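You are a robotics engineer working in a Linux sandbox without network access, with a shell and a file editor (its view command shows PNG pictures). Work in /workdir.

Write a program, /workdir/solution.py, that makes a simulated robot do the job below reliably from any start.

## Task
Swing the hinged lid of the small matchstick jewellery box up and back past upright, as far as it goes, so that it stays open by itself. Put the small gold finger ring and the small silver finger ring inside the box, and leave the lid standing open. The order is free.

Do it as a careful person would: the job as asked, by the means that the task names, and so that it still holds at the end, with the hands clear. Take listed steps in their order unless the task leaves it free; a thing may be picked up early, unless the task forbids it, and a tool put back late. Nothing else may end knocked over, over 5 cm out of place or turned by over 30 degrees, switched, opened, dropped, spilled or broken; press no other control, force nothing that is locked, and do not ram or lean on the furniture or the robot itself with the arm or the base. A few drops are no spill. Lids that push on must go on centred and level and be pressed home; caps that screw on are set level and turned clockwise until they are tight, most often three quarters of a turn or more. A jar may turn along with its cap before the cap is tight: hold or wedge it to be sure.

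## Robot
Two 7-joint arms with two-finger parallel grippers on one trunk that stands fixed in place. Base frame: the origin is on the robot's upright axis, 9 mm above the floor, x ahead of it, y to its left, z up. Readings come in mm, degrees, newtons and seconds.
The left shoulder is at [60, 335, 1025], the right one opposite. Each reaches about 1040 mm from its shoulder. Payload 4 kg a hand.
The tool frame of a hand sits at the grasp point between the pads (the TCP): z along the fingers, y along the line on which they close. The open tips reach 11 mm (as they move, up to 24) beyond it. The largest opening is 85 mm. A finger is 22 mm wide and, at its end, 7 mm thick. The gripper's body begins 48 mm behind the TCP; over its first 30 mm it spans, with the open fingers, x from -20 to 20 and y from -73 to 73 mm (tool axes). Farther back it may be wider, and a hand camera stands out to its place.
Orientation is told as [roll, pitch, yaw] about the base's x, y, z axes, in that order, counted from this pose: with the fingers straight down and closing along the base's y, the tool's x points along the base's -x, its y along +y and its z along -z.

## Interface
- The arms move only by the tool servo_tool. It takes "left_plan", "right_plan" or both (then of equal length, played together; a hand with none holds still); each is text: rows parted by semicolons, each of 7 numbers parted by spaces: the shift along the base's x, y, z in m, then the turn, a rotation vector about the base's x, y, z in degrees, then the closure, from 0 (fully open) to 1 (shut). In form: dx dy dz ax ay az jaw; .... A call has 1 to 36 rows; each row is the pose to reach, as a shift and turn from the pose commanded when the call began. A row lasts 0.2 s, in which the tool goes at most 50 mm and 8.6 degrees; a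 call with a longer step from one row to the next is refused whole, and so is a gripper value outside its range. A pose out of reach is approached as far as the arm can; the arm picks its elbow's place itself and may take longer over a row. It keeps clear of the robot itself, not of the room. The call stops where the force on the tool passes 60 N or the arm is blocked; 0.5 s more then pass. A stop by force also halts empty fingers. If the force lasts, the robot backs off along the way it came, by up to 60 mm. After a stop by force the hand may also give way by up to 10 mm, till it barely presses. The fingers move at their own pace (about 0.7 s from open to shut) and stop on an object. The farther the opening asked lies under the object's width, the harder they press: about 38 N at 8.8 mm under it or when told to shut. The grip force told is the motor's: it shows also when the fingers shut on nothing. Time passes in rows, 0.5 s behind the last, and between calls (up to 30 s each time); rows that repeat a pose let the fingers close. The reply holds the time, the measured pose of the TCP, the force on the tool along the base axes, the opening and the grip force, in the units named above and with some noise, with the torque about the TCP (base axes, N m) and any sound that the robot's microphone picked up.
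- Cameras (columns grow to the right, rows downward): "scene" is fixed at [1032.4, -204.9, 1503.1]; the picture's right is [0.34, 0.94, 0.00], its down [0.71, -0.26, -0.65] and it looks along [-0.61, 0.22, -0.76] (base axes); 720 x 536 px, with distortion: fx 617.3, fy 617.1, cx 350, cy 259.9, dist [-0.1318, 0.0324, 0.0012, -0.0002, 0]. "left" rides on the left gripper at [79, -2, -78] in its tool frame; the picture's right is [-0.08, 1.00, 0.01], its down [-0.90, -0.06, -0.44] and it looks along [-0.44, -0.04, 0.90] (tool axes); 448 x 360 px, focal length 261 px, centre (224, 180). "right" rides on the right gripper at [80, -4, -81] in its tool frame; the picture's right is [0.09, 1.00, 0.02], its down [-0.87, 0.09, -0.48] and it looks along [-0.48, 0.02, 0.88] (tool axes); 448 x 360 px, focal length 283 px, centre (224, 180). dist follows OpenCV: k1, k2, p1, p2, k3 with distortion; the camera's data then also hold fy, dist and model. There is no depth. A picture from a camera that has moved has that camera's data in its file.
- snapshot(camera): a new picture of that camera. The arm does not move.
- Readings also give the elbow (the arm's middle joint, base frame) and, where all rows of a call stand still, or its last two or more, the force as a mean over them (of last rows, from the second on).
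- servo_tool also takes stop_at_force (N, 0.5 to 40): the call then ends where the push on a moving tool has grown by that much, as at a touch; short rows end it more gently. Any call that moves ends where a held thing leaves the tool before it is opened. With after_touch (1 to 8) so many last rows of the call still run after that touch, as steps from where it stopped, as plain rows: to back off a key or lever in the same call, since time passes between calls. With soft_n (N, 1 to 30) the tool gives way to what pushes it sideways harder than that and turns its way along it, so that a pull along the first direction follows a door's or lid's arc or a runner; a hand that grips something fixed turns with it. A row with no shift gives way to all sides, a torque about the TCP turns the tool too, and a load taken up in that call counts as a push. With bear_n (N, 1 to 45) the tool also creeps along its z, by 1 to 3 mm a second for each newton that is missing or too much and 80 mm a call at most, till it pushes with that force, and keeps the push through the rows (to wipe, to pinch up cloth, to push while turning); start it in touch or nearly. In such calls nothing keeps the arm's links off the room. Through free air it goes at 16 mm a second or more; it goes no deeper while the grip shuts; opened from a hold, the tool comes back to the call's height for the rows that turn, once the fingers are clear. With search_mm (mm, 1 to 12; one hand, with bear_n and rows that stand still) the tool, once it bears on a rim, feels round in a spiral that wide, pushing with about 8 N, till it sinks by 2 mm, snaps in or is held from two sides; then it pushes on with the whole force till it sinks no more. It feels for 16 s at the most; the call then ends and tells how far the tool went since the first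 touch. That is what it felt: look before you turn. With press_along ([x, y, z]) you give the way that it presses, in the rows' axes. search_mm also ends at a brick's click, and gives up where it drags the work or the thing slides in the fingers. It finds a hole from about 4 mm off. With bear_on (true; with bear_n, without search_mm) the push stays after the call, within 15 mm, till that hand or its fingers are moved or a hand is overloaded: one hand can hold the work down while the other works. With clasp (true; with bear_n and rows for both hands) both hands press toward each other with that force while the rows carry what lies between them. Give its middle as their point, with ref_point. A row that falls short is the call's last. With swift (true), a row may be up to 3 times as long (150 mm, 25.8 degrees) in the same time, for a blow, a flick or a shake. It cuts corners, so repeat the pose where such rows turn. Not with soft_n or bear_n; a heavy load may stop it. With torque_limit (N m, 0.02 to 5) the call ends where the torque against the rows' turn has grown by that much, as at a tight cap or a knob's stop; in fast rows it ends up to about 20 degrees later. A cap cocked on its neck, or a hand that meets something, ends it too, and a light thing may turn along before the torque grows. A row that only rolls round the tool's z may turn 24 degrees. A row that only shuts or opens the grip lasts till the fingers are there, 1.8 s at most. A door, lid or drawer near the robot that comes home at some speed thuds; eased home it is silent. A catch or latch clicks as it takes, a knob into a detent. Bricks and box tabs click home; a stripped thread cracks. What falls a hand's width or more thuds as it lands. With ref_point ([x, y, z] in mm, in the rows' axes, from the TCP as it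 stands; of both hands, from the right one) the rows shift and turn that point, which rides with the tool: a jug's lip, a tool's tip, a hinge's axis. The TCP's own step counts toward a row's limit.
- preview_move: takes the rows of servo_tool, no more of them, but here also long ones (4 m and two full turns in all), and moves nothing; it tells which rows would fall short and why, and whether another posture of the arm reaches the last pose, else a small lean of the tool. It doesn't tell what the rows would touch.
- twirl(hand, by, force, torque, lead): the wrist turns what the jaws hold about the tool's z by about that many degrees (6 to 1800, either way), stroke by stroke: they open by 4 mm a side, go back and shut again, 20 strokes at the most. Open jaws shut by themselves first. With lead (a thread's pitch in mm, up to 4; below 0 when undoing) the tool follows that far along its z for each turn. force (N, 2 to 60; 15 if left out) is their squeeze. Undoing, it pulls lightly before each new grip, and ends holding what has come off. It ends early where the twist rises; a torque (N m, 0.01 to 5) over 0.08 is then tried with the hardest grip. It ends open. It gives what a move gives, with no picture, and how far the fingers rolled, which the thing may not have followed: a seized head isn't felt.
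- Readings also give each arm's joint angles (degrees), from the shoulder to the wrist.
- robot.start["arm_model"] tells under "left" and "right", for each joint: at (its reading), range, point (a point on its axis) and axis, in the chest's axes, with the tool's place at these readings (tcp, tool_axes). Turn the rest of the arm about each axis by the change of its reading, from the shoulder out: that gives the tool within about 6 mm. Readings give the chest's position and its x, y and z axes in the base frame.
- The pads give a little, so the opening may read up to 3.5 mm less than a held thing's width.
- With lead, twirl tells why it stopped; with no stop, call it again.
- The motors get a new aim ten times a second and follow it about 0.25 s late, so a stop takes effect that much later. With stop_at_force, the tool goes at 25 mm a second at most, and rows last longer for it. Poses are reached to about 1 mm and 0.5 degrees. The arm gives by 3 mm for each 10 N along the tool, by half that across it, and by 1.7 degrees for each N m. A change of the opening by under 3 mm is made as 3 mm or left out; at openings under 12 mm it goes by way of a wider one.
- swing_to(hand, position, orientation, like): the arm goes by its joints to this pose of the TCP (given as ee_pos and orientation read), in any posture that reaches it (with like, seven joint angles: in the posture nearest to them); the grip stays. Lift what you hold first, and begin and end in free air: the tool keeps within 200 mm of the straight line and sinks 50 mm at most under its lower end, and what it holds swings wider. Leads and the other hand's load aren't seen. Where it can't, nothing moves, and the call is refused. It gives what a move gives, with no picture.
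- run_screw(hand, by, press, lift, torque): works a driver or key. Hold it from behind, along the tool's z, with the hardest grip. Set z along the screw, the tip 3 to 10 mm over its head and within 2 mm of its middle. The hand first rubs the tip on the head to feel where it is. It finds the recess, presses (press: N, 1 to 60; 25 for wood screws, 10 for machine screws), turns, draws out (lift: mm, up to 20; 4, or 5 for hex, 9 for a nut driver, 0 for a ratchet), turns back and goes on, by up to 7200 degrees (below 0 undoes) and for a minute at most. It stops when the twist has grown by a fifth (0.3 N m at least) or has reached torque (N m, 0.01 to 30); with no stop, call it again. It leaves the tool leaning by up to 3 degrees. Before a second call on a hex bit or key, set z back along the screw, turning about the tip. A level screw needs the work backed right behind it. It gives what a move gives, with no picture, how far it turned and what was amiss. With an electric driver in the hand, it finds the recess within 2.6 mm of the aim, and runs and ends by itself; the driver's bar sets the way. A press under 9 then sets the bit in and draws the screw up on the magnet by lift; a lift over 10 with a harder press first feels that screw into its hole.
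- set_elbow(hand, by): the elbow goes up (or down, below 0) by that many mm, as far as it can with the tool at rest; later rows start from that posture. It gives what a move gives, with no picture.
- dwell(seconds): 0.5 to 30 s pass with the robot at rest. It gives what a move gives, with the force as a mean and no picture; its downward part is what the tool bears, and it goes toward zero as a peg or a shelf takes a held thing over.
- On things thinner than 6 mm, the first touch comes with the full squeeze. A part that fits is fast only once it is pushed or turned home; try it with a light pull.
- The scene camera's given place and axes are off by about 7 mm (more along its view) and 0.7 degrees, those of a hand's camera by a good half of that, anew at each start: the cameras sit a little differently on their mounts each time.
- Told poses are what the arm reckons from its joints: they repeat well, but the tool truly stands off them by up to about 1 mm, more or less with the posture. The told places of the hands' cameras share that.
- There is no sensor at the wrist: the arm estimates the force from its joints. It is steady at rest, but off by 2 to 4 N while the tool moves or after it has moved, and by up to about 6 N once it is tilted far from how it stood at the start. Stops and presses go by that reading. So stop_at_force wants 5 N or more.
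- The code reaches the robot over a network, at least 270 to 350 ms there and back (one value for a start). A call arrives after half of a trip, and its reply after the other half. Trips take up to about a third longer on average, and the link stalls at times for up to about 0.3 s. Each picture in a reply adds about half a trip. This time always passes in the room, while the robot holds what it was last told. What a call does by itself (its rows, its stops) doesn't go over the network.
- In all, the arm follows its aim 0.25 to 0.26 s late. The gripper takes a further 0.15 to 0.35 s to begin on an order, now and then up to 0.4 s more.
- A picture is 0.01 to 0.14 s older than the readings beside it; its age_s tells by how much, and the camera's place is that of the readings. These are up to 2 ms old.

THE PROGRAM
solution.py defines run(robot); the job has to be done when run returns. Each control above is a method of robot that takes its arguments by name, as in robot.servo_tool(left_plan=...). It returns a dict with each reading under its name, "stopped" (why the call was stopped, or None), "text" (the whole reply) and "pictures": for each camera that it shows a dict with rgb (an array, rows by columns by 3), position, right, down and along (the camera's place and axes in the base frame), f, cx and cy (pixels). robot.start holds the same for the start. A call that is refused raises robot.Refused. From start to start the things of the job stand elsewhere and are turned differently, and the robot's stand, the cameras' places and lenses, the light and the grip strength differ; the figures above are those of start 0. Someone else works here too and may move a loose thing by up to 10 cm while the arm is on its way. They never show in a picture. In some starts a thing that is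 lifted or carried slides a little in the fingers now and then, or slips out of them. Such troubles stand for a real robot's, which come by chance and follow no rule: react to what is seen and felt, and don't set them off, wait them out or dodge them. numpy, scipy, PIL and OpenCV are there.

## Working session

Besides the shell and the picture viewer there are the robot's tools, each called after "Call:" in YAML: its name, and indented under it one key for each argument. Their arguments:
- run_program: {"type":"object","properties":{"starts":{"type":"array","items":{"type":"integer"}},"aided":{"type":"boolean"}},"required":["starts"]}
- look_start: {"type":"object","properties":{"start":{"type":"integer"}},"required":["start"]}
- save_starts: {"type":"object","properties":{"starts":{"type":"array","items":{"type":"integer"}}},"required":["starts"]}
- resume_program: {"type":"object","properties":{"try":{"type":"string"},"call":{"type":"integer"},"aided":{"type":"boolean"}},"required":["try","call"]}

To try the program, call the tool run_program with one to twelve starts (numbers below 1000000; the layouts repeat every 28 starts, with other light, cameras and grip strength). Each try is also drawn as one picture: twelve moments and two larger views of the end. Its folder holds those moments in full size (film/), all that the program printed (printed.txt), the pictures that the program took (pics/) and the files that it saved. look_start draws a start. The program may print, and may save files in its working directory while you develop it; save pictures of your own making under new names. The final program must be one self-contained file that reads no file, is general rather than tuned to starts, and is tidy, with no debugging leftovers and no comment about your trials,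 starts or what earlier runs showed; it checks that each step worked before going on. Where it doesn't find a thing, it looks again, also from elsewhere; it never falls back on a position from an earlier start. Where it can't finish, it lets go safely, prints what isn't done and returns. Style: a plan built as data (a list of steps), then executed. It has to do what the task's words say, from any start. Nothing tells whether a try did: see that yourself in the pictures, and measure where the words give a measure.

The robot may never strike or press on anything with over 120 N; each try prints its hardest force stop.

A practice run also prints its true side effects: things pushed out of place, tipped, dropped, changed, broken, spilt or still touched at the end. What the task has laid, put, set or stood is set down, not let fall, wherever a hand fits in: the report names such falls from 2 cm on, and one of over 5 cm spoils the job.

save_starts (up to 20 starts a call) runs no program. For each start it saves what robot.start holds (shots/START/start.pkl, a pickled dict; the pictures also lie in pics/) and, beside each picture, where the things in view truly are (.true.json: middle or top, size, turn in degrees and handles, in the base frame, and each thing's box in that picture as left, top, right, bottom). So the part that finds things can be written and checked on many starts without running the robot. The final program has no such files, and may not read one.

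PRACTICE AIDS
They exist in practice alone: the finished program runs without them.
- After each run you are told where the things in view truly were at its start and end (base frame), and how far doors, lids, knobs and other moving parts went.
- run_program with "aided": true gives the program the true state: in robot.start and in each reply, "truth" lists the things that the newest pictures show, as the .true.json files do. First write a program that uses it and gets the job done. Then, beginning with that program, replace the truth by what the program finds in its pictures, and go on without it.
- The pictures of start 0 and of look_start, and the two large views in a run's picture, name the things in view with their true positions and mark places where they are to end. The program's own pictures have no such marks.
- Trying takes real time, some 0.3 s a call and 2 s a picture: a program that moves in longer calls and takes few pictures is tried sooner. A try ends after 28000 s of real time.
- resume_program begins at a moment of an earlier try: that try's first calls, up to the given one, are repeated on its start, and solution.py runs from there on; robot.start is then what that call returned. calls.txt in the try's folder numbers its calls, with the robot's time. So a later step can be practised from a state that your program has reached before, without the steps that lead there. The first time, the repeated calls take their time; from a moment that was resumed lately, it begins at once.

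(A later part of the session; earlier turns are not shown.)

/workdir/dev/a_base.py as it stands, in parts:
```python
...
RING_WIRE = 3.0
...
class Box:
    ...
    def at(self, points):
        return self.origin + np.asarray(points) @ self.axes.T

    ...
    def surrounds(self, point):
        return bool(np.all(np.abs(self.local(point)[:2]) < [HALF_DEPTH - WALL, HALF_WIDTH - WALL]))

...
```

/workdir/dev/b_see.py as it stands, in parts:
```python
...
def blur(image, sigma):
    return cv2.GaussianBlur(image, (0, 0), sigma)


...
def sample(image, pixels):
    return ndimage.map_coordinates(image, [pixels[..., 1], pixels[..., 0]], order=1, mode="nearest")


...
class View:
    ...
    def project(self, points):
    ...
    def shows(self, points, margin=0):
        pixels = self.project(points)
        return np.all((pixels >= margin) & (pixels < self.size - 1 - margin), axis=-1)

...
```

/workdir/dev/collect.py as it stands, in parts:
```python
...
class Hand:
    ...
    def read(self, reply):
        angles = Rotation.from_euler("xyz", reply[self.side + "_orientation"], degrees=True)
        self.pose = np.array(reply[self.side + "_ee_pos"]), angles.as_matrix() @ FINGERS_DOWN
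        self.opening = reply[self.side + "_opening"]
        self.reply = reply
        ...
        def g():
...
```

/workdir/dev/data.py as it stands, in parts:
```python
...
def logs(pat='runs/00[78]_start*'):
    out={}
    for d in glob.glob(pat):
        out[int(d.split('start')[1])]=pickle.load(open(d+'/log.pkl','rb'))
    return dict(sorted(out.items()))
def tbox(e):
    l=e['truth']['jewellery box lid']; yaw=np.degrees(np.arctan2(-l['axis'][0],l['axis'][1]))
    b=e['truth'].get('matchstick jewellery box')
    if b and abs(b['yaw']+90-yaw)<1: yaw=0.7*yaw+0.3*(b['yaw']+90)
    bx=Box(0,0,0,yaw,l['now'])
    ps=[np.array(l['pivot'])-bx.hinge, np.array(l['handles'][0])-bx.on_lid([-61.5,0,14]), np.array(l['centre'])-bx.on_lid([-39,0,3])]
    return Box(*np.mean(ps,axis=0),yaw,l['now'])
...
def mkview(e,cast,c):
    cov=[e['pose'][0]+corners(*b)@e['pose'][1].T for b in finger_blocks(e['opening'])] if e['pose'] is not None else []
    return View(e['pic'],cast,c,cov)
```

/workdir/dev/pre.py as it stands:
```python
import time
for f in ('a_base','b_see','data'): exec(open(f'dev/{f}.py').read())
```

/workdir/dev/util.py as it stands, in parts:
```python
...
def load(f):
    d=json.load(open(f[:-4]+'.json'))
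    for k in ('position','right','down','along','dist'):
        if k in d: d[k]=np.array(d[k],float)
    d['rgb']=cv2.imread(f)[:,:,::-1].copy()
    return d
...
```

View /workdir/dev/m0.png

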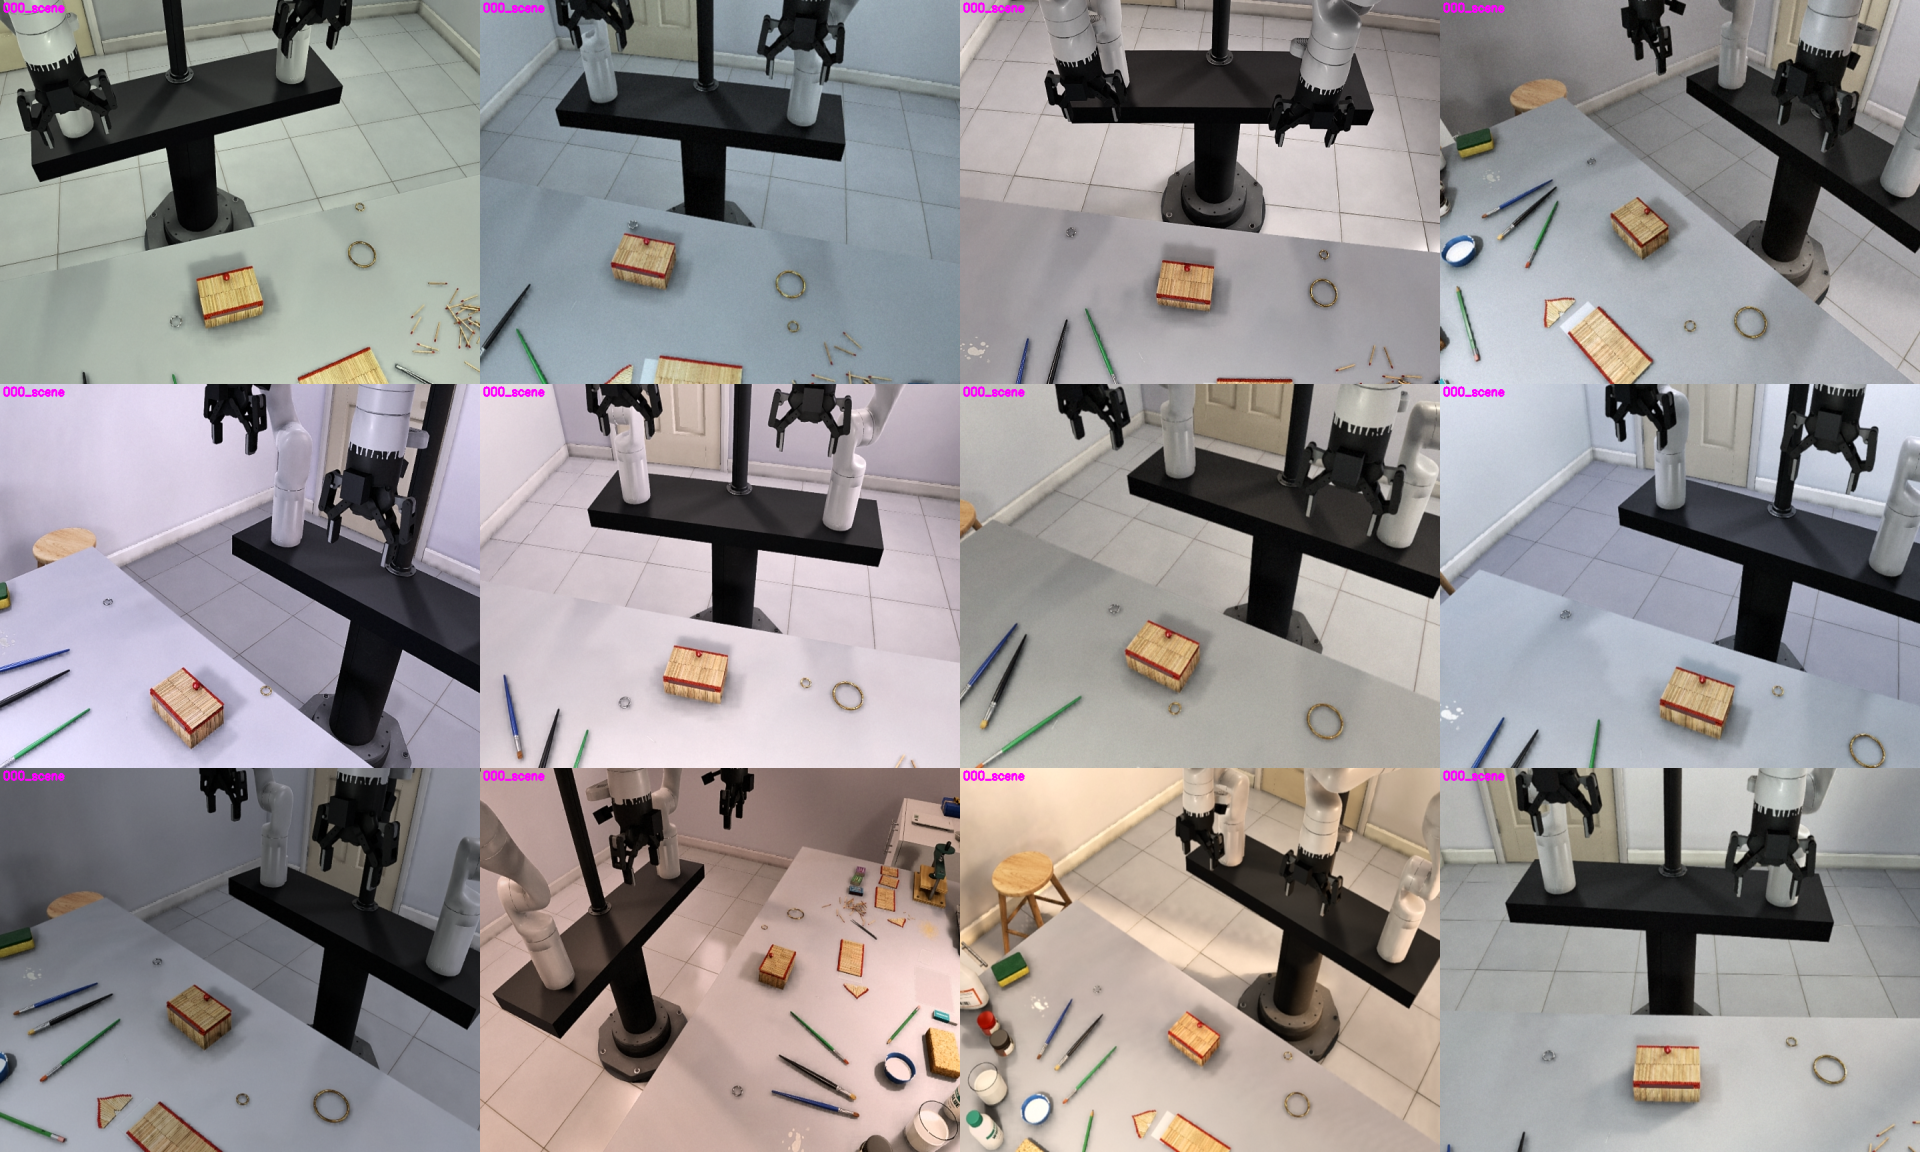

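```bash
cd /workdir && cat > dev/r1.py <<'E'
exec(open('dev/pre.py').read())
import sys
L=logs(); C=pickle.load(open('dev/cal.pkl','rb'))
def rect(v,c,half=24,res=0.4):
    n=int(half/res); g=np.arange(-n,n+1)*res
    P=np.stack([c[0]-g[:,None]+0*g[None],c[1]-g[None]+0*g[:,None],np.full((len(g),)*2,c[2])],-1)
    px=v.project(P).astype(np.float32)
    return cv2.remap(v.rgb,px[...,0],px[...,1],cv2.INTER_CUBIC)
rows=[]
for name in sys.argv[1:]:
  for tag in ('start','survey','over '+name,'near '+name,'low '+name,'check '+name,'check silver','end'):
    row=[]
    for s in L:
        es=[e for e in L[s] if e['tag']==tag and (tag!='survey' or e['cam']==('left' if name=='gold' else 'right'))]
        if not es or name+' ring' not in es[0]['truth']: row.append(np.zeros((121,121,3))); continue
        e=es[0 if 'check' not in tag else -1]; c,cast=C[s,e['cam']]; v=mkview(e,cast,c)
        row.append(rect(v,np.array(e['truth'][name+' ring']['centre'],float)))
    rows.append(np.hstack(row))
cv2.imwrite('dev/m0.png',np.clip(np.vstack(rows),0,255).astype(np.uint8)[...,::-1])
print(L[5][0]['truth']['gold ring'],L[5][0]['truth']['silver ring'], tbox(L[5][0]))
E
export OMP_NUM_THREADS=1; python dev/r1.py gold; cp dev/m0.png dev/m1.png; python dev/r1.py silver
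```

```text
{'name': 'gold ring', 'centre': [655.0, 257.0, 768.0], 'size': [22.0, 21.0, 3.0], 'yaw': 171.0, 'tilt': 0, 'foot_top_z': [767.0, 769.0]} {'name': 'silver ring', 'centre': [772.0, -85.0, 768.0], 'size': [24.0, 22.0, 3.0], 'yaw': -89.0, 'tilt': 0, 'foot_top_z': [767.0, 770.0]} Box(x=np.float64(696.6666666666666), y=np.float64(41.0), table=np.float64(767.0), yaw=np.float64(-0.0), lid=-0.0)
{'name': 'gold ring', 'centre': [655.0, 257.0, 768.0], 'size': [22.0, 21.0, 3.0], 'yaw': 171.0, 'tilt': 0, 'foot_top_z': [767.0, 769.0]} {'name': 'silver ring', 'centre': [772.0, -85.0, 768.0], 'size': [24.0, 22.0, 3.0], 'yaw': -89.0, 'tilt': 0, 'foot_top_z': [767.0, 770.0]} Box(x=np.float64(696.6666666666666), y=np.float64(41.0), table=np.float64(767.0), yaw=np.float64(-0.0), lid=-0.0)
```

View /workdir/dev/m1.png

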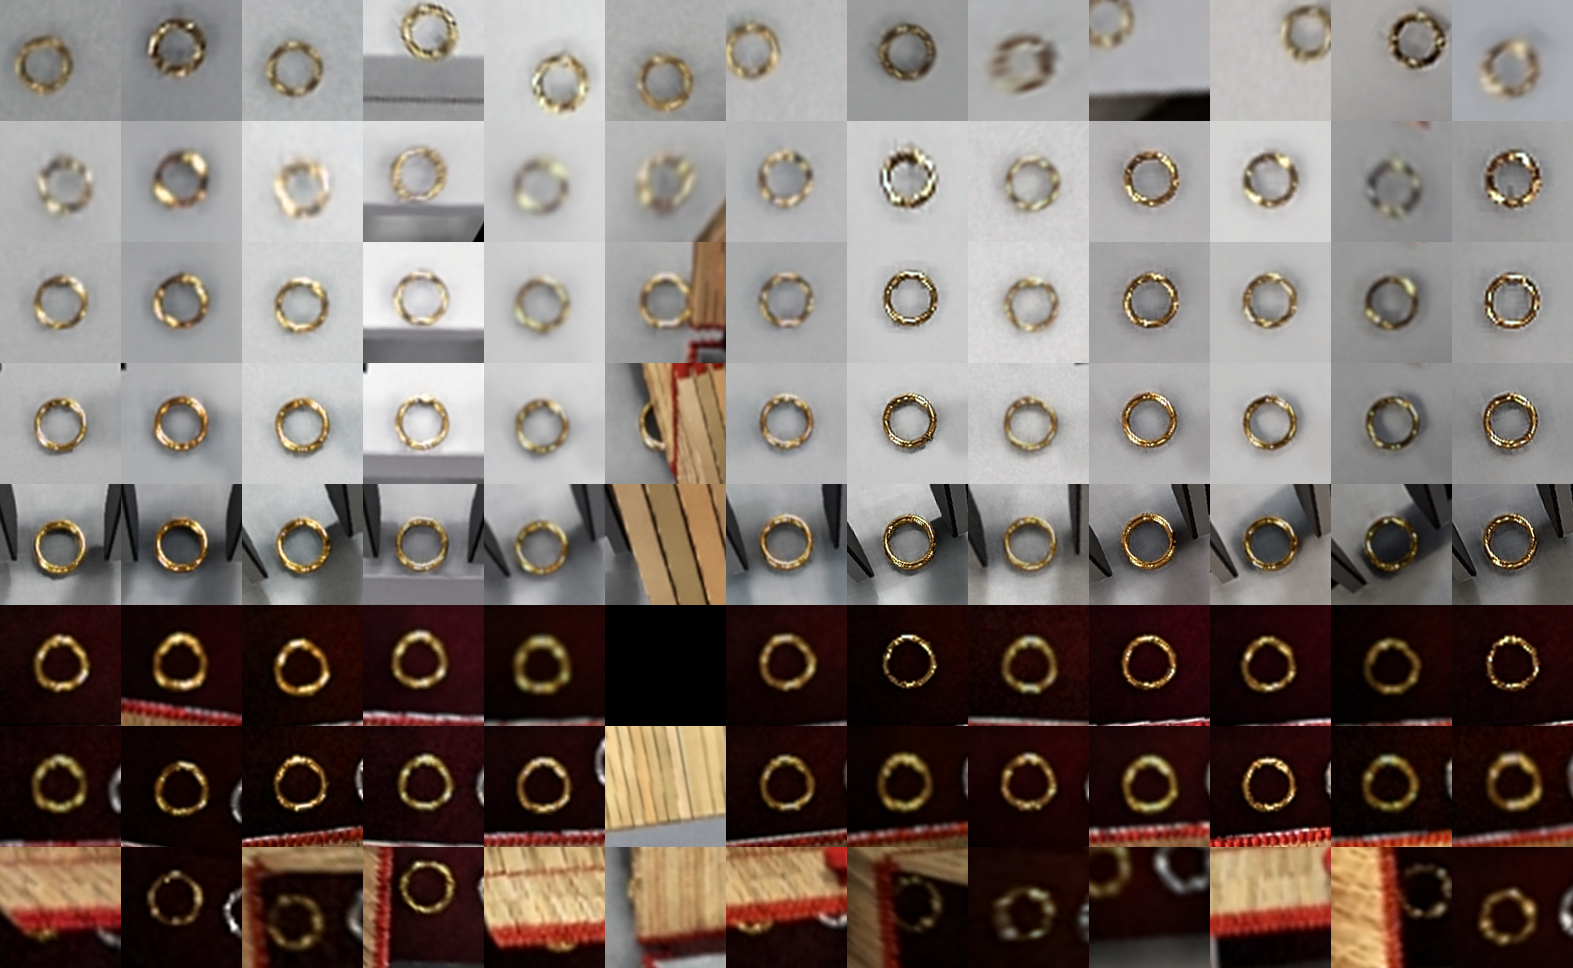

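View /workdir/dev/m0.png

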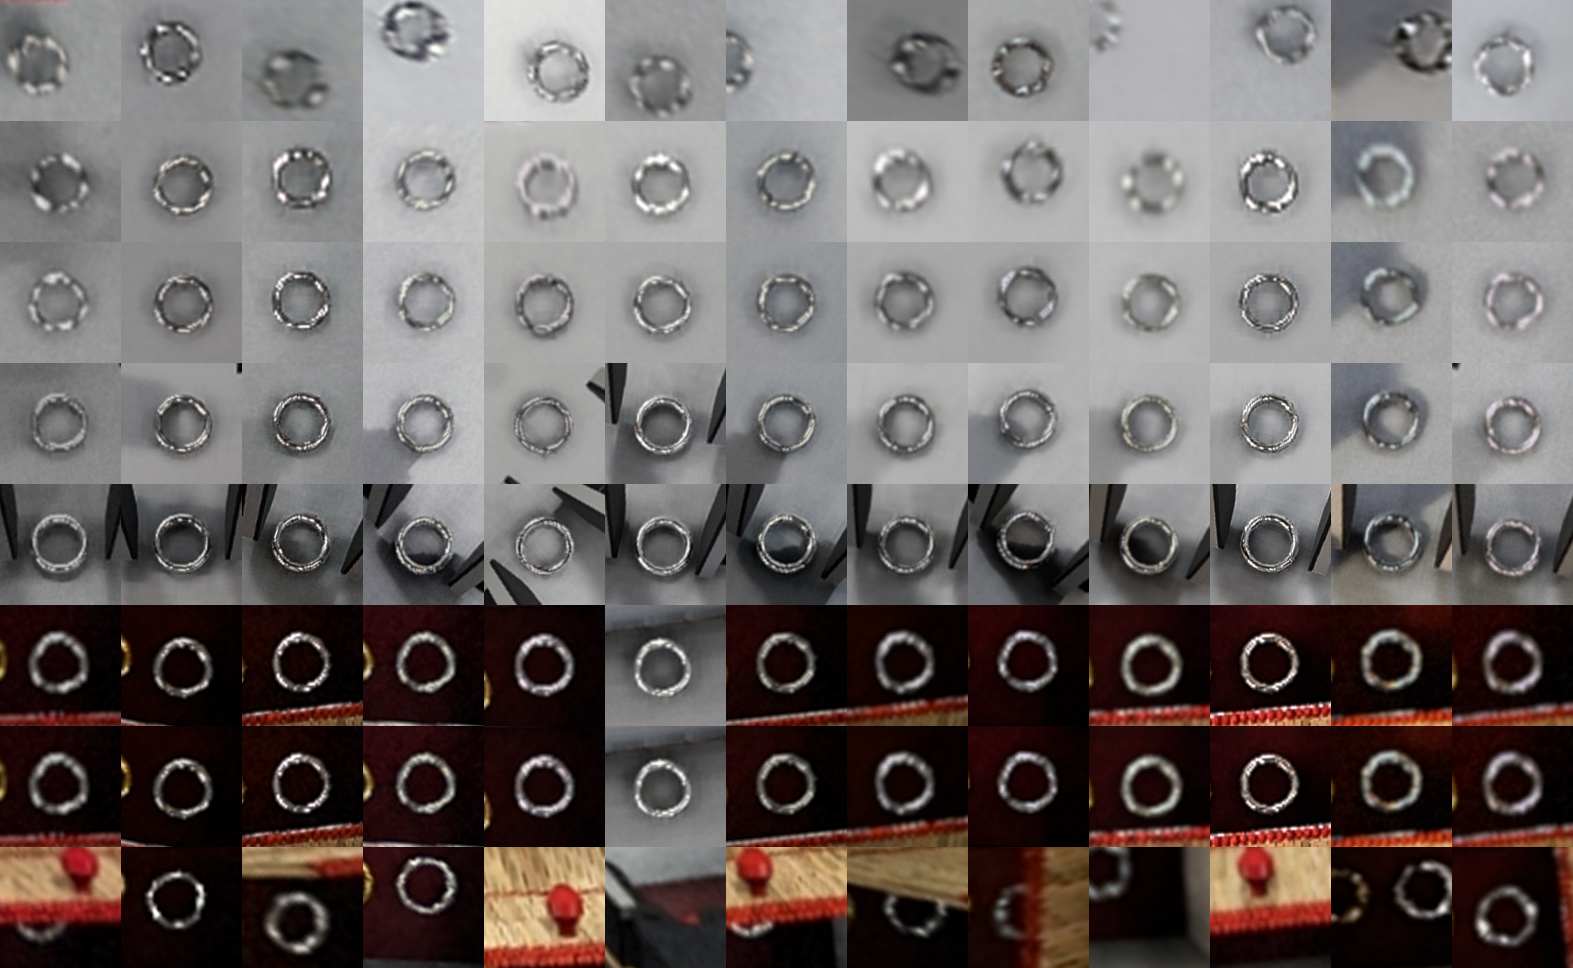

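```bash
cd /workdir && cat > dev/c_rings.py <<'E'


# ---------------------------------------------------------------- seeing the rings

@dataclass(frozen=True)
class Ring:
    metal: str
    position: np.ndarray  # under its middle, on what it lies on
    score: float
    yellow: float = 0


def rings_in(view, centre, reach):
    """The finger rings that lie level with centre and within reach of it, the surest first."""
    pitch = 0.5 if np.max(reach) < 100 else 1.0
    half = (np.broadcast_to(reach, 2) + 22) // pitch
    rows, columns = np.mgrid[-half[1]:half[1] + 1, -half[0]:half[0] + 1] * pitch
    points = centre + np.dstack([columns, rows, np.full_like(rows, RING_WIRE / 2)])
    pixels = view.project(points).astype(np.float32)
    flat = cv2.remap(view.rgb, pixels, None, cv2.INTER_LINEAR, borderMode=cv2.BORDER_REPLICATE)
    visible = cv2.remap(view.uncovered, pixels, None, cv2.INTER_NEAREST)
    ground = cv2.medianBlur(np.clip(flat, 0, 255).astype(np.uint8), int(10 / pitch) * 2 + 1)
    glitter = blur(np.abs(np.log((flat + 25) / (ground + np.float32(25)))).max(axis=2), 0.7 / pitch)

    radii = np.hypot(*np.mgrid[-18:18.1:pitch, -18:18.1:pitch])
    wire, beside = np.exp(-((radii - 9.7) / 1.6) ** 2), (np.abs(radii - 9.7) > 4.5) & (radii < 18)
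    response = cv2.filter2D(np.sqrt(glitter), -1, wire / wire.sum() - beside / beside.sum())
    peaks = (response == ndimage.maximum_filter(response, int(12 / pitch))) & (response > 0.03)

    found = []
    angles = np.radians(np.arange(0, 360, 5))
    spokes = np.arange(19)[:, None, None] * np.column_stack([np.cos(angles), np.sin(angles)]) / pitch
    for peak in np.argwhere(peaks & (visible > 0))[:, ::-1]:
        offset = (peak - half) * pitch
        if np.any(np.abs(offset) > reach):
            continue
        sectors = sample(glitter, peak + spokes).reshape(19, 12, -1).mean(axis=2)
        on_wire = np.percentile(sectors[8:13].mean(axis=0), 20)
        off_wire = (np.percentile(sectors[15:].mean(axis=0), 65) + sectors[:5].mean()) / 2
        green, blue = (sample(flat[..., k], peak + spokes) for k in (1, 2))
        yellow = ((green - blue)[9:11].mean() - np.median((green - blue)[15:])) / (green + blue)[9:11].mean()
        found.append(Ring("gold" if yellow > 0.02 else "silver", centre + [*offset, 0],
                          on_wire / (off_wire + 0.02), yellow))
    return sorted(found, key=lambda ring: -ring.score)
E
sed -i "s/('a_base','b_see','data')/('a_base','b_see','c_rings','data')/" dev/pre.py
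cat > dev/r2.py <<'E'
exec(open('dev/pre.py').read())
L=logs(); C=pickle.load(open('dev/cal.pkl','rb'))
R={}; F=[]
for s in L:
  for e in L[s]:
    t=e['tag'].split()[0]
    if t not in ('start','survey','over','near','check','low') or e['truth'].get('matchstick jewellery box',{}).get('tilt',0)>2: continue
    tb=tbox(e); c,cast=C[s,e['cam']]; v=mkview(e,cast,c)
    tr={n:np.array(e['truth'][n+' ring']['centre'],float) for n in ('gold','silver') if n+' ring' in e['truth']}
    t0=time.time()
    if t in('start','survey'): fs=rings_in(v,np.array([720,0,tb.table]),(270,620))
    elif t=='over': fs=rings_in(v,np.array([*tr[e['tag'].split()[1]][:2],tb.table]),130)
    elif t in('near','low'): fs=rings_in(v,np.array([*tr[e['tag'].split()[1]][:2],tb.table]),30)
    else: fs=rings_in(v,tb.at([0,0,4]),55)
    dt=time.time()-t0
    for n,p in tr.items():
        if not v.shows(p,10) or (t in('over','near','low') and n!=e['tag'].split()[1]) or (t=='check' and not tb.surrounds(p)): continue
        m=[f for f in fs if np.linalg.norm((f.position-p)[:2])<(30 if t=='start' else 7)]
        R.setdefault((t,n),[]).append([s,m[0].score,m[0].yellow*100,np.linalg.norm((m[0].position-p)[:2]),dt] if m else [s,0,0,0,dt])
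    for f in fs:
        if all(np.linalg.norm((f.position-p)[:2])>(30 if t=='start' else 7) for p in tr.values()): F.append((round(f.score,2),s,e['tag'],e['cam'],f.position))
np.set_printoptions(precision=1)
for k,v in sorted(R.items()):
    v=np.array(v); print(k,'dt %.2f'%v[:,4].mean(),v[:,0].astype(int)); print('  score',v[:,1]); print('  yellow',v[:,2]); print('  err',v[:,3])
for f in sorted(F,key=lambda f:-f[0])[:20]: print(f)
E
export OMP_NUM_THREADS=1; python dev/r2.py
```

```text
('check', 'gold') dt 0.03 [ 1  1  2  2  3  3  4  4  5  5  7  7  8  8  9  9 10 10 11 11 12 12 13 13]
  score [4.  3.  2.9 7.5 4.4 6.5 4.1 5.3 2.2 5.1 4.4 5.9 8.7 3.1 3.6 5.1 9.2 3.  6.2 9.  4.4 3.2 7.6 2. ]
  yellow [25.1 28.7 28.1 30.3 28.  24.9 23.  23.6 28.5 20.6 25.1 27.9 23.1 30.7 23.  26.1 28.  27.1 29.2 25.3 34.7 32.8 23.5 26.5]
  err [0.4 0.5 1.  1.3 1.4 1.6 2.5 1.3 1.  0.5 1.3 0.8 1.3 1.5 0.6 1.4 1.  0.6 1.  0.8 1.  1.2 0.8 1.9]
('check', 'silver') dt 0.03 [ 1  2  3  4  5  7  8  9 10 11 12 13]
  score [3.2 8.6 8.1 6.6 5.2 6.1 3.1 5.8 3.  8.5 3.  2.4]
  yellow [ 1.1  1.9  0.4  3.2 -0.9  2.8 -1.  -0.6  4.   2.8  3.3 -0.9]
  err [1.2 1.4 1.3 1.3 0.5 0.9 1.9 1.9 0.9 1.2 2.  1.7]
('low', 'gold') dt 0.01 [ 1  2  3  4  5  7  8  9 10 11 12 13]
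  score [2.2 2.4 1.6 1.9 1.2 2.2 2.1 1.5 2.8 2.7 2.1 2.4]
  yellow [20.4 23.7 24.2 20.7 17.3 18.8 21.9 19.4 25.8 22.7 25.  21.8]
  err [3.  2.  1.8 2.1 2.5 1.5 1.5 1.6 0.5 0.7 1.  0.5]
('low', 'silver') dt 0.01 [ 1  2  3  4  5  7  7  8  9 10 11 12 13]
  score [3.9 2.2 2.3 1.2 1.4 1.5 1.8 1.7 1.1 1.3 2.  1.  2.1]
  yellow [ 0.4  1.6  0.4  1.4 -0.3  2.   1.5 -0.1  1.1  3.2  1.2 -0.3 -0.1]
  err [2.1 2.1 1.4 3.2 1.8 1.4 1.8 2.5 5.4 0.5 1.1 1.5 2.5]
('near', 'gold') dt 0.01 [ 1  2  3  4  5  7  8  9 10 11 12 13]
  score [2.8 2.6 3.  2.  2.2 2.7 4.1 2.7 3.2 2.5 2.2 3.9]
  yellow [15.  21.7 18.8 10.5 10.8 11.4 19.2 12.9 22.8 17.2 13.3 20.2]
  err [1.6 1.1 2.1 1.6 2.9 1.1 1.  1.6 0.5 0.5 1.5 1. ]
('near', 'silver') dt 0.01 [ 1  2  3  4  5  7  7  8  9 10 11 12 13]
  score [1.6 1.9 2.  1.3 1.8 1.6 2.  1.8 1.4 1.8 2.1 1.4 1.7]
  yellow [ 0.5  0.8  0.9  1.  -1.4  1.5  0.5 -0.  -0.1  2.3  0.8 -0.5  0.1]
  err [2.7 2.5 1.6 1.6 1.1 2.2 1.5 2.1 0.  1.8 1.6 2.  2.5]
('over', 'gold') dt 0.04 [ 1  2  3  4  5  6  7  8  9 10 11 12 13]
  score [3.6 3.3 2.9 1.8 2.3 1.4 2.7 4.4 2.9 3.7 3.1 2.6 4.5]
  yellow [11.7 15.  12.7  7.3  7.4 12.7  9.8 16.   9.8 18.4 12.7  9.6 14.8]
  err [1.  0.  2.2 1.4 2.8 1.4 1.  1.4 1.4 1.  1.  1.  0. ]
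('over', 'silver') dt 0.03 [ 1  2  3  4  5  7  7  8  9 10 11 12 13]
  score [1.9 2.1 2.7 1.8 2.6 1.7 1.9 1.8 2.4 1.5 2.  1.2 1.6]
  yellow [ 0.4  1.1  0.8  1.3 -1.   2.1  0.8 -0.  -0.3  2.1  1.2 -0.6 -0.8]
  err [1.4 1.4 1.  1.  3.2 1.  0.  1.  2.  1.  1.  2.2 0. ]
('start', 'gold') dt 0.29 [ 1  2  3  4  5  6  7  8  9 10 11 12 13]
  score [2.4 2.8 2.6 1.7 2.2 2.1 2.1 2.8 2.4 2.  2.5 4.4 3.3]
  yellow [14.3 15.  11.7 12.5  9.8 12.7 10.8 12.5  6.2 10.   8.8 13.8  9.7]
  err [ 6.1  6.1  4.2 12.2 10.6  8.1 14.9  4.   1.4 24.8 20.  12.8  3. ]
('start', 'silver') dt 0.29 [ 1  2  3  4  5  6  7  8  9 10 11 12 13]
  score [2.  2.6 2.1 3.4 2.  2.2 1.9 2.5 2.4 2.2 1.6 2.8 1.9]
  yellow [ 0.8  0.9  0.8 -0.5 -0.3  0.3  1.  -0.1  1.5  1.3  0.9  0.3  0.7]
  err [10.   5.7  8.9 12.4  7.2  9.2 25.   6.1  4.2 28.  13.4 15.7  3.2]
('survey', 'gold') dt 0.26 [ 1  2  3  4  4  5  6  6  7  8  9 10 11 12 13]
  score [3.  3.1 2.  0.9 1.5 3.1 1.  0.7 2.3 3.  1.8 4.2 3.8 2.5 3.5]
  yellow [ 5.4 10.3  6.1  8.4 12.3  5.3  7.  -4.2  8.2  8.5  8.  15.7  9.5  3.9 13.6]
  err [2.8 0.  4.  4.2 4.1 2.2 1.4 2.8 1.4 0.  1.4 1.4 0.  3.6 0. ]
('survey', 'silver') dt 0.24 [ 1  2  3  4  5  5  6  7  8  9 10 11 12 13]
  score [2.4 2.3 3.4 2.5 1.6 2.4 2.6 2.4 2.5 2.5 1.9 3.1 2.4 2.5]
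  yellow [ 0.6  1.5  0.6  0.8 -0.1 -0.7  0.5  1.4  0.3  0.1  1.3  0.8 -0.4 -0.7]
  err [2.2 3.  1.  1.  5.  5.4 4.1 2.  2.8 3.6 2.2 1.  3.  2.2]
(np.float32(1.75), 8, 'survey', 'left', array([842., 551., 770.]))
(np.float32(1.73), 2, 'survey', 'left', array([583., 397., 754.]))
(np.float32(1.61), 10, 'check silver', 'right', array([684.5, 123.7, 760.1]))
(np.float32(1.6), 10, 'start', 'scene', array([ 638., -582.,  756.]))
(np.float32(1.55), 12, 'start', 'scene', array([666., -36., 753.]))
(np.float32(1.51), 4, 'check gold', 'left', array([723.4,  11.1, 759.5]))
(np.float32(1.5), 11, 'survey', 'left', array([496., 414., 760.]))
(np.float32(1.44), 8, 'survey', 'left', array([785., 532., 770.]))
(np.float32(1.41), 10, 'survey', 'left', array([494., 341., 756.]))
(np.float32(1.41), 11, 'check silver', 'right', array([677.1, 119. , 764.1]))
(np.float32(1.39), 7, 'check silver', 'right', array([662.7, 118.1, 768.1]))
(np.float32(1.38), 9, 'survey', 'right', array([ 686., -101.,  755.]))
(np.float32(1.36), 3, 'start', 'scene', array([906., 203., 753.]))
(np.float32(1.36), 10, 'survey', 'left', array([515., 405., 756.]))
(np.float32(1.34), 1, 'survey', 'right', array([674.,  65., 770.]))
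(np.float32(1.34), 8, 'check silver', 'right', array([686.2,  93.9, 773.8]))
(np.float32(1.33), 11, 'survey', 'left', array([841., 507., 760.]))
(np.float32(1.31), 9, 'check gold', 'left', array([699.9,  -0.1, 759.1]))
(np.float32(1.29), 3, 'check gold', 'left', array([738.7,   4.1, 756.8]))
(np.float32(1.29), 4, 'survey', 'right', array([921., -35., 755.]))
```

```bash
cd /workdir && cat > dev/r3.py <<'E'
exec(open('dev/pre.py').read())
L=logs(); C=pickle.load(open('dev/cal.pkl','rb'))
import sys
def rings2(view, centre, reach, med, sg, pw, floor):
    pitch = 0.5 if np.max(reach) < 100 else 1.0
    half = (np.broadcast_to(reach, 2) + 22) // pitch
    rows, columns = np.mgrid[-half[1]:half[1] + 1, -half[0]:half[0] + 1] * pitch
    points = centre + np.dstack([columns, rows, np.full_like(rows, RING_WIRE / 2)])
    pixels = view.project(points).astype(np.float32)
    flat = cv2.remap(view.rgb, pixels, None, cv2.INTER_LINEAR, borderMode=cv2.BORDER_REPLICATE)
    visible = cv2.remap(view.uncovered, pixels, None, cv2.INTER_NEAREST)
    ground = cv2.medianBlur(np.clip(flat, 0, 255).astype(np.uint8), int(med / pitch) * 2 + 1)
    glitter = blur(np.abs(np.log((flat + 25) / (ground + np.float32(25)))).max(axis=2), sg / pitch)
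    radii = np.hypot(*np.mgrid[-18:18.1:pitch, -18:18.1:pitch])
    disc=(radii<18)/np.sum(radii<18)
    wire=np.exp(-((radii - 9.7) / 2.4) ** 2); wire-=np.sum(wire*disc); wire/=np.sqrt(np.sum(wire**2*disc))
    g=np.log(glitter+floor) if pw==0 else glitter**pw
    m=cv2.filter2D(g,-1,disc); var=cv2.filter2D(g*g,-1,disc)-m*m
    response=cv2.filter2D(g,-1,wire*disc)/np.sqrt(np.maximum(var,0)+(0.02 if pw==0 else 0.0005))
    peaks = (response == ndimage.maximum_filter(response, int(12 / pitch))) & (response > 0.25)
    found=[]
    for peak in np.argwhere(peaks & (visible > 0))[:, ::-1]:
        offset = (peak - half) * pitch
        if np.any(np.abs(offset) > reach): continue
        found.append(Ring('',centre+[*offset,0],response[peak[1],peak[0]]))
    return sorted(found, key=lambda ring: -ring.score)
E=[]
for s in L:
  for e in L[s]:
    t=e['tag'].split()[0]
    if t not in ('start','survey','over','near','check') or e['truth'].get('matchstick jewellery box',{}).get('tilt',0)>2: continue
    tb=tbox(e); c,cast=C[s,e['cam']]; v=mkview(e,cast,c)
    tr={n:np.array(e['truth'][n+' ring']['centre'],float) for n in ('gold','silver') if n+' ring' in e['truth']}
    if t in('start','survey'): a=(np.array([720,0,tb.table]),(270,620))
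    elif t=='over': a=(np.array([*tr[e['tag'].split()[1]][:2],tb.table]),130)
    elif t in('near','low'): a=(np.array([*tr[e['tag'].split()[1]][:2],tb.table]),30)
    else: a=(tb.at([0,0,4]),55)
    E.append((s,e,t,tb,v,tr,a))
for par in eval(sys.argv[1]):
  R={};F=[]
  for s,e,t,tb,v,tr,a in E:
    fs=rings2(v,*a,*par)
    for n,p in tr.items():
        if not v.shows(p,10) or (t in('over','near','low') and n!=e['tag'].split()[1]) or (t=='check' and not tb.surrounds(p)) or (t=='survey' and e['cam']!=('left' if n=='gold' else 'right')): continue
        m=[f for f in fs if np.linalg.norm((f.position-p)[:2])<(30 if t=='start' else 7)]
        R.setdefault((t,n),[]).append([s,m[0].score,np.linalg.norm((m[0].position-p)[:2])] if m else [s,0,0])
    for f in fs:
        if all(np.linalg.norm((f.position-p)[:2])>(30 if t=='start' else 7) for p in tr.values()): F.append((round(float(f.score),2),s,e['tag'],e['cam'],f.position))
  print(par)
  for k,v in sorted(R.items()):
    v=np.array(v); print('  ',k,np.sort(v[:,1])[:3],'med %.2f'%np.median(v[:,1]),'err %.1f %.1f'%(v[:,2].mean(),v[:,2].max()))
  print('  false',[f[:3] for f in sorted(F,key=lambda f:-f[0])[:6]])
E
export OMP_NUM_THREADS=1; python dev/r3.py "[(10,.7,.5,0),(5,.7,.5,0),(5,1,0,.03)]" > /tmp/a.txt & python dev/r3.py "[(4,1,0,.02),(3,1,0,.02),(6,1,0,.06)]" > /tmp/b.txt; wait; cat /tmp/a.txt /tmp/b.txt
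```

```text
(10, 0.7, 0.5, 0)
   ('check', 'gold') [0.78 0.79 0.79] med 0.92 err 1.1 2.5
   ('check', 'silver') [0.79 0.79 0.8 ] med 0.88 err 1.3 1.9
   ('near', 'gold') [0.77 0.81 0.85] med 0.87 err 1.4 2.9
   ('near', 'silver') [0.68 0.71 0.71] med 0.78 err 1.8 2.7
   ('over', 'gold') [0.62 0.72 0.83] med 0.86 err 1.1 2.2
   ('over', 'silver') [0.65 0.69 0.73] med 0.79 err 1.1 3.0
   ('start', 'gold') [0.75 0.8  0.81] med 0.86 err 9.9 24.8
   ('start', 'silver') [0.65 0.66 0.67] med 0.74 err 11.4 28.0
   ('survey', 'gold') [0.57 0.69 0.8 ] med 0.84 err 1.8 4.0
   ('survey', 'silver') [0.65 0.7  0.71] med 0.76 err 2.3 5.4
  false [(0.57, 11, 'survey'), (0.56, 2, 'survey'), (0.54, 12, 'start'), (0.53, 7, 'survey'), (0.53, 13, 'survey'), (0.52, 3, 'survey')]
(5, 0.7, 0.5, 0)
   ('check', 'gold') [0.84 0.86 0.89] med 0.94 err 1.0 2.5
   ('check', 'silver') [0.77 0.77 0.81] med 0.92 err 1.3 1.9
   ('near', 'gold') [0.85 0.85 0.86] med 0.90 err 1.2 2.2
   ('near', 'silver') [0.74 0.77 0.78] med 0.82 err 1.4 2.2
   ('over', 'gold') [0.67 0.79 0.81] med 0.88 err 1.0 2.0
   ('over', 'silver') [0.72 0.76 0.79] med 0.84 err 1.1 2.0
   ('start', 'gold') [0.78 0.81 0.83] med 0.87 err 9.9 24.8
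   ('start', 'silver') [0.7  0.72 0.76] med 0.77 err 11.4 27.5
   ('survey', 'gold') [0.66 0.81 0.83] med 0.86 err 1.9 4.0
   ('survey', 'silver') [0.75 0.76 0.77] med 0.82 err 2.1 4.5
  false [(0.56, 11, 'survey'), (0.52, 3, 'survey'), (0.5, 2, 'survey'), (0.5, 3, 'survey'), (0.5, 4, 'survey'), (0.49, 4, 'survey')]
(5, 1, 0, 0.03)
   ('check', 'gold') [0.79 0.83 0.84] med 0.92 err 1.1 2.5
   ('check', 'silver') [0.73 0.73 0.78] med 0.88 err 1.3 1.9
   ('near', 'gold') [0.83 0.85 0.85] med 0.88 err 1.3 2.9
   ('near', 'silver') [0.73 0.75 0.77] med 0.80 err 1.4 2.2
   ('over', 'gold') [0.67 0.8  0.8 ] med 0.86 err 1.0 2.2
   ('over', 'silver') [0.72 0.76 0.79] med 0.84 err 1.0 2.0
   ('start', 'gold') [0.78 0.8  0.82] med 0.86 err 9.9 24.8
   ('start', 'silver') [0.71 0.72 0.77] med 0.78 err 11.4 27.5
   ('survey', 'gold') [0.65 0.8  0.82] med 0.84 err 1.9 4.0
   ('survey', 'silver') [0.75 0.77 0.78] med 0.82 err 2.1 4.5
  false [(0.56, 11, 'survey'), (0.52, 2, 'survey'), (0.52, 3, 'survey'), (0.51, 3, 'survey'), (0.5, 8, 'survey'), (0.5, 8, 'survey')]
(4, 1, 0, 0.02)
   ('check', 'gold') [0.79 0.81 0.85] med 0.92 err 1.1 2.5
   ('check', 'silver') [0.71 0.74 0.8 ] med 0.88 err 1.2 1.9
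   ('near', 'gold') [0.86 0.87 0.87] med 0.90 err 1.2 2.2
   ('near', 'silver') [0.77 0.77 0.8 ] med 0.82 err 1.3 2.0
   ('over', 'gold') [0.68 0.82 0.83] med 0.88 err 1.0 2.0
   ('over', 'silver') [0.75 0.79 0.81] med 0.85 err 1.0 2.0
   ('start', 'gold') [0.78 0.81 0.83] med 0.85 err 9.9 24.8
   ('start', 'silver') [0.73 0.73 0.77] med 0.80 err 11.4 27.5
   ('survey', 'gold') [0.68 0.82 0.83] med 0.85 err 1.9 4.0
   ('survey', 'silver') [0.77 0.78 0.8 ] med 0.84 err 2.1 4.5
  false [(0.55, 11, 'survey'), (0.52, 4, 'survey'), (0.52, 9, 'over gold'), (0.51, 3, 'survey'), (0.51, 8, 'survey'), (0.51, 10, 'survey')]
(3, 1, 0, 0.02)
   ('check', 'gold') [0.79 0.81 0.82] med 0.89 err 1.1 2.5
   ('check', 'silver') [0.7  0.77 0.79] med 0.87 err 1.2 1.9
   ('near', 'gold') [0.87 0.88 0.9 ] med 0.91 err 1.1 2.2
   ('near', 'silver') [0.82 0.83 0.84] med 0.87 err 1.0 1.5
   ('over', 'gold') [0.7  0.83 0.86] med 0.89 err 1.0 2.0
   ('over', 'silver') [0.79 0.82 0.83] med 0.87 err 1.0 2.2
   ('start', 'gold') [0.78 0.83 0.83] med 0.86 err 9.9 24.8
   ('start', 'silver') [0.74 0.74 0.77] med 0.82 err 11.4 27.5
   ('survey', 'gold') [0.75 0.82 0.84] med 0.86 err 1.9 4.0
   ('survey', 'silver') [0.77 0.8  0.82] med 0.85 err 2.1 4.5
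  false [(0.55, 11, 'survey'), (0.53, 10, 'survey'), (0.51, 1, 'survey'), (0.51, 8, 'start'), (0.51, 8, 'survey'), (0.5, 4, 'survey')]
(6, 1, 0, 0.06)
   ('check', 'gold') [0.79 0.82 0.84] med 0.93 err 1.1 2.5
   ('check', 'silver') [0.75 0.75 0.77] med 0.88 err 1.3 1.9
   ('near', 'gold') [0.82 0.83 0.84] med 0.87 err 1.3 2.9
   ('near', 'silver') [0.71 0.73 0.75] med 0.79 err 1.5 2.2
   ('over', 'gold') [0.65 0.77 0.79] med 0.86 err 1.0 2.2
   ('over', 'silver') [0.69 0.73 0.76] med 0.81 err 1.0 2.2
   ('start', 'gold') [0.78 0.79 0.8 ] med 0.86 err 9.9 24.8
   ('start', 'silver') [0.69 0.7  0.73] med 0.75 err 11.4 27.5
   ('survey', 'gold') [0.62 0.77 0.8 ] med 0.83 err 1.8 4.0
   ('survey', 'silver') [0.71 0.74 0.75] med 0.79 err 2.1 4.5
  false [(0.56, 11, 'survey'), (0.54, 2, 'survey'), (0.53, 3, 'survey'), (0.52, 13, 'survey'), (0.5, 2, 'start'), (0.5, 8, 'survey')]
```

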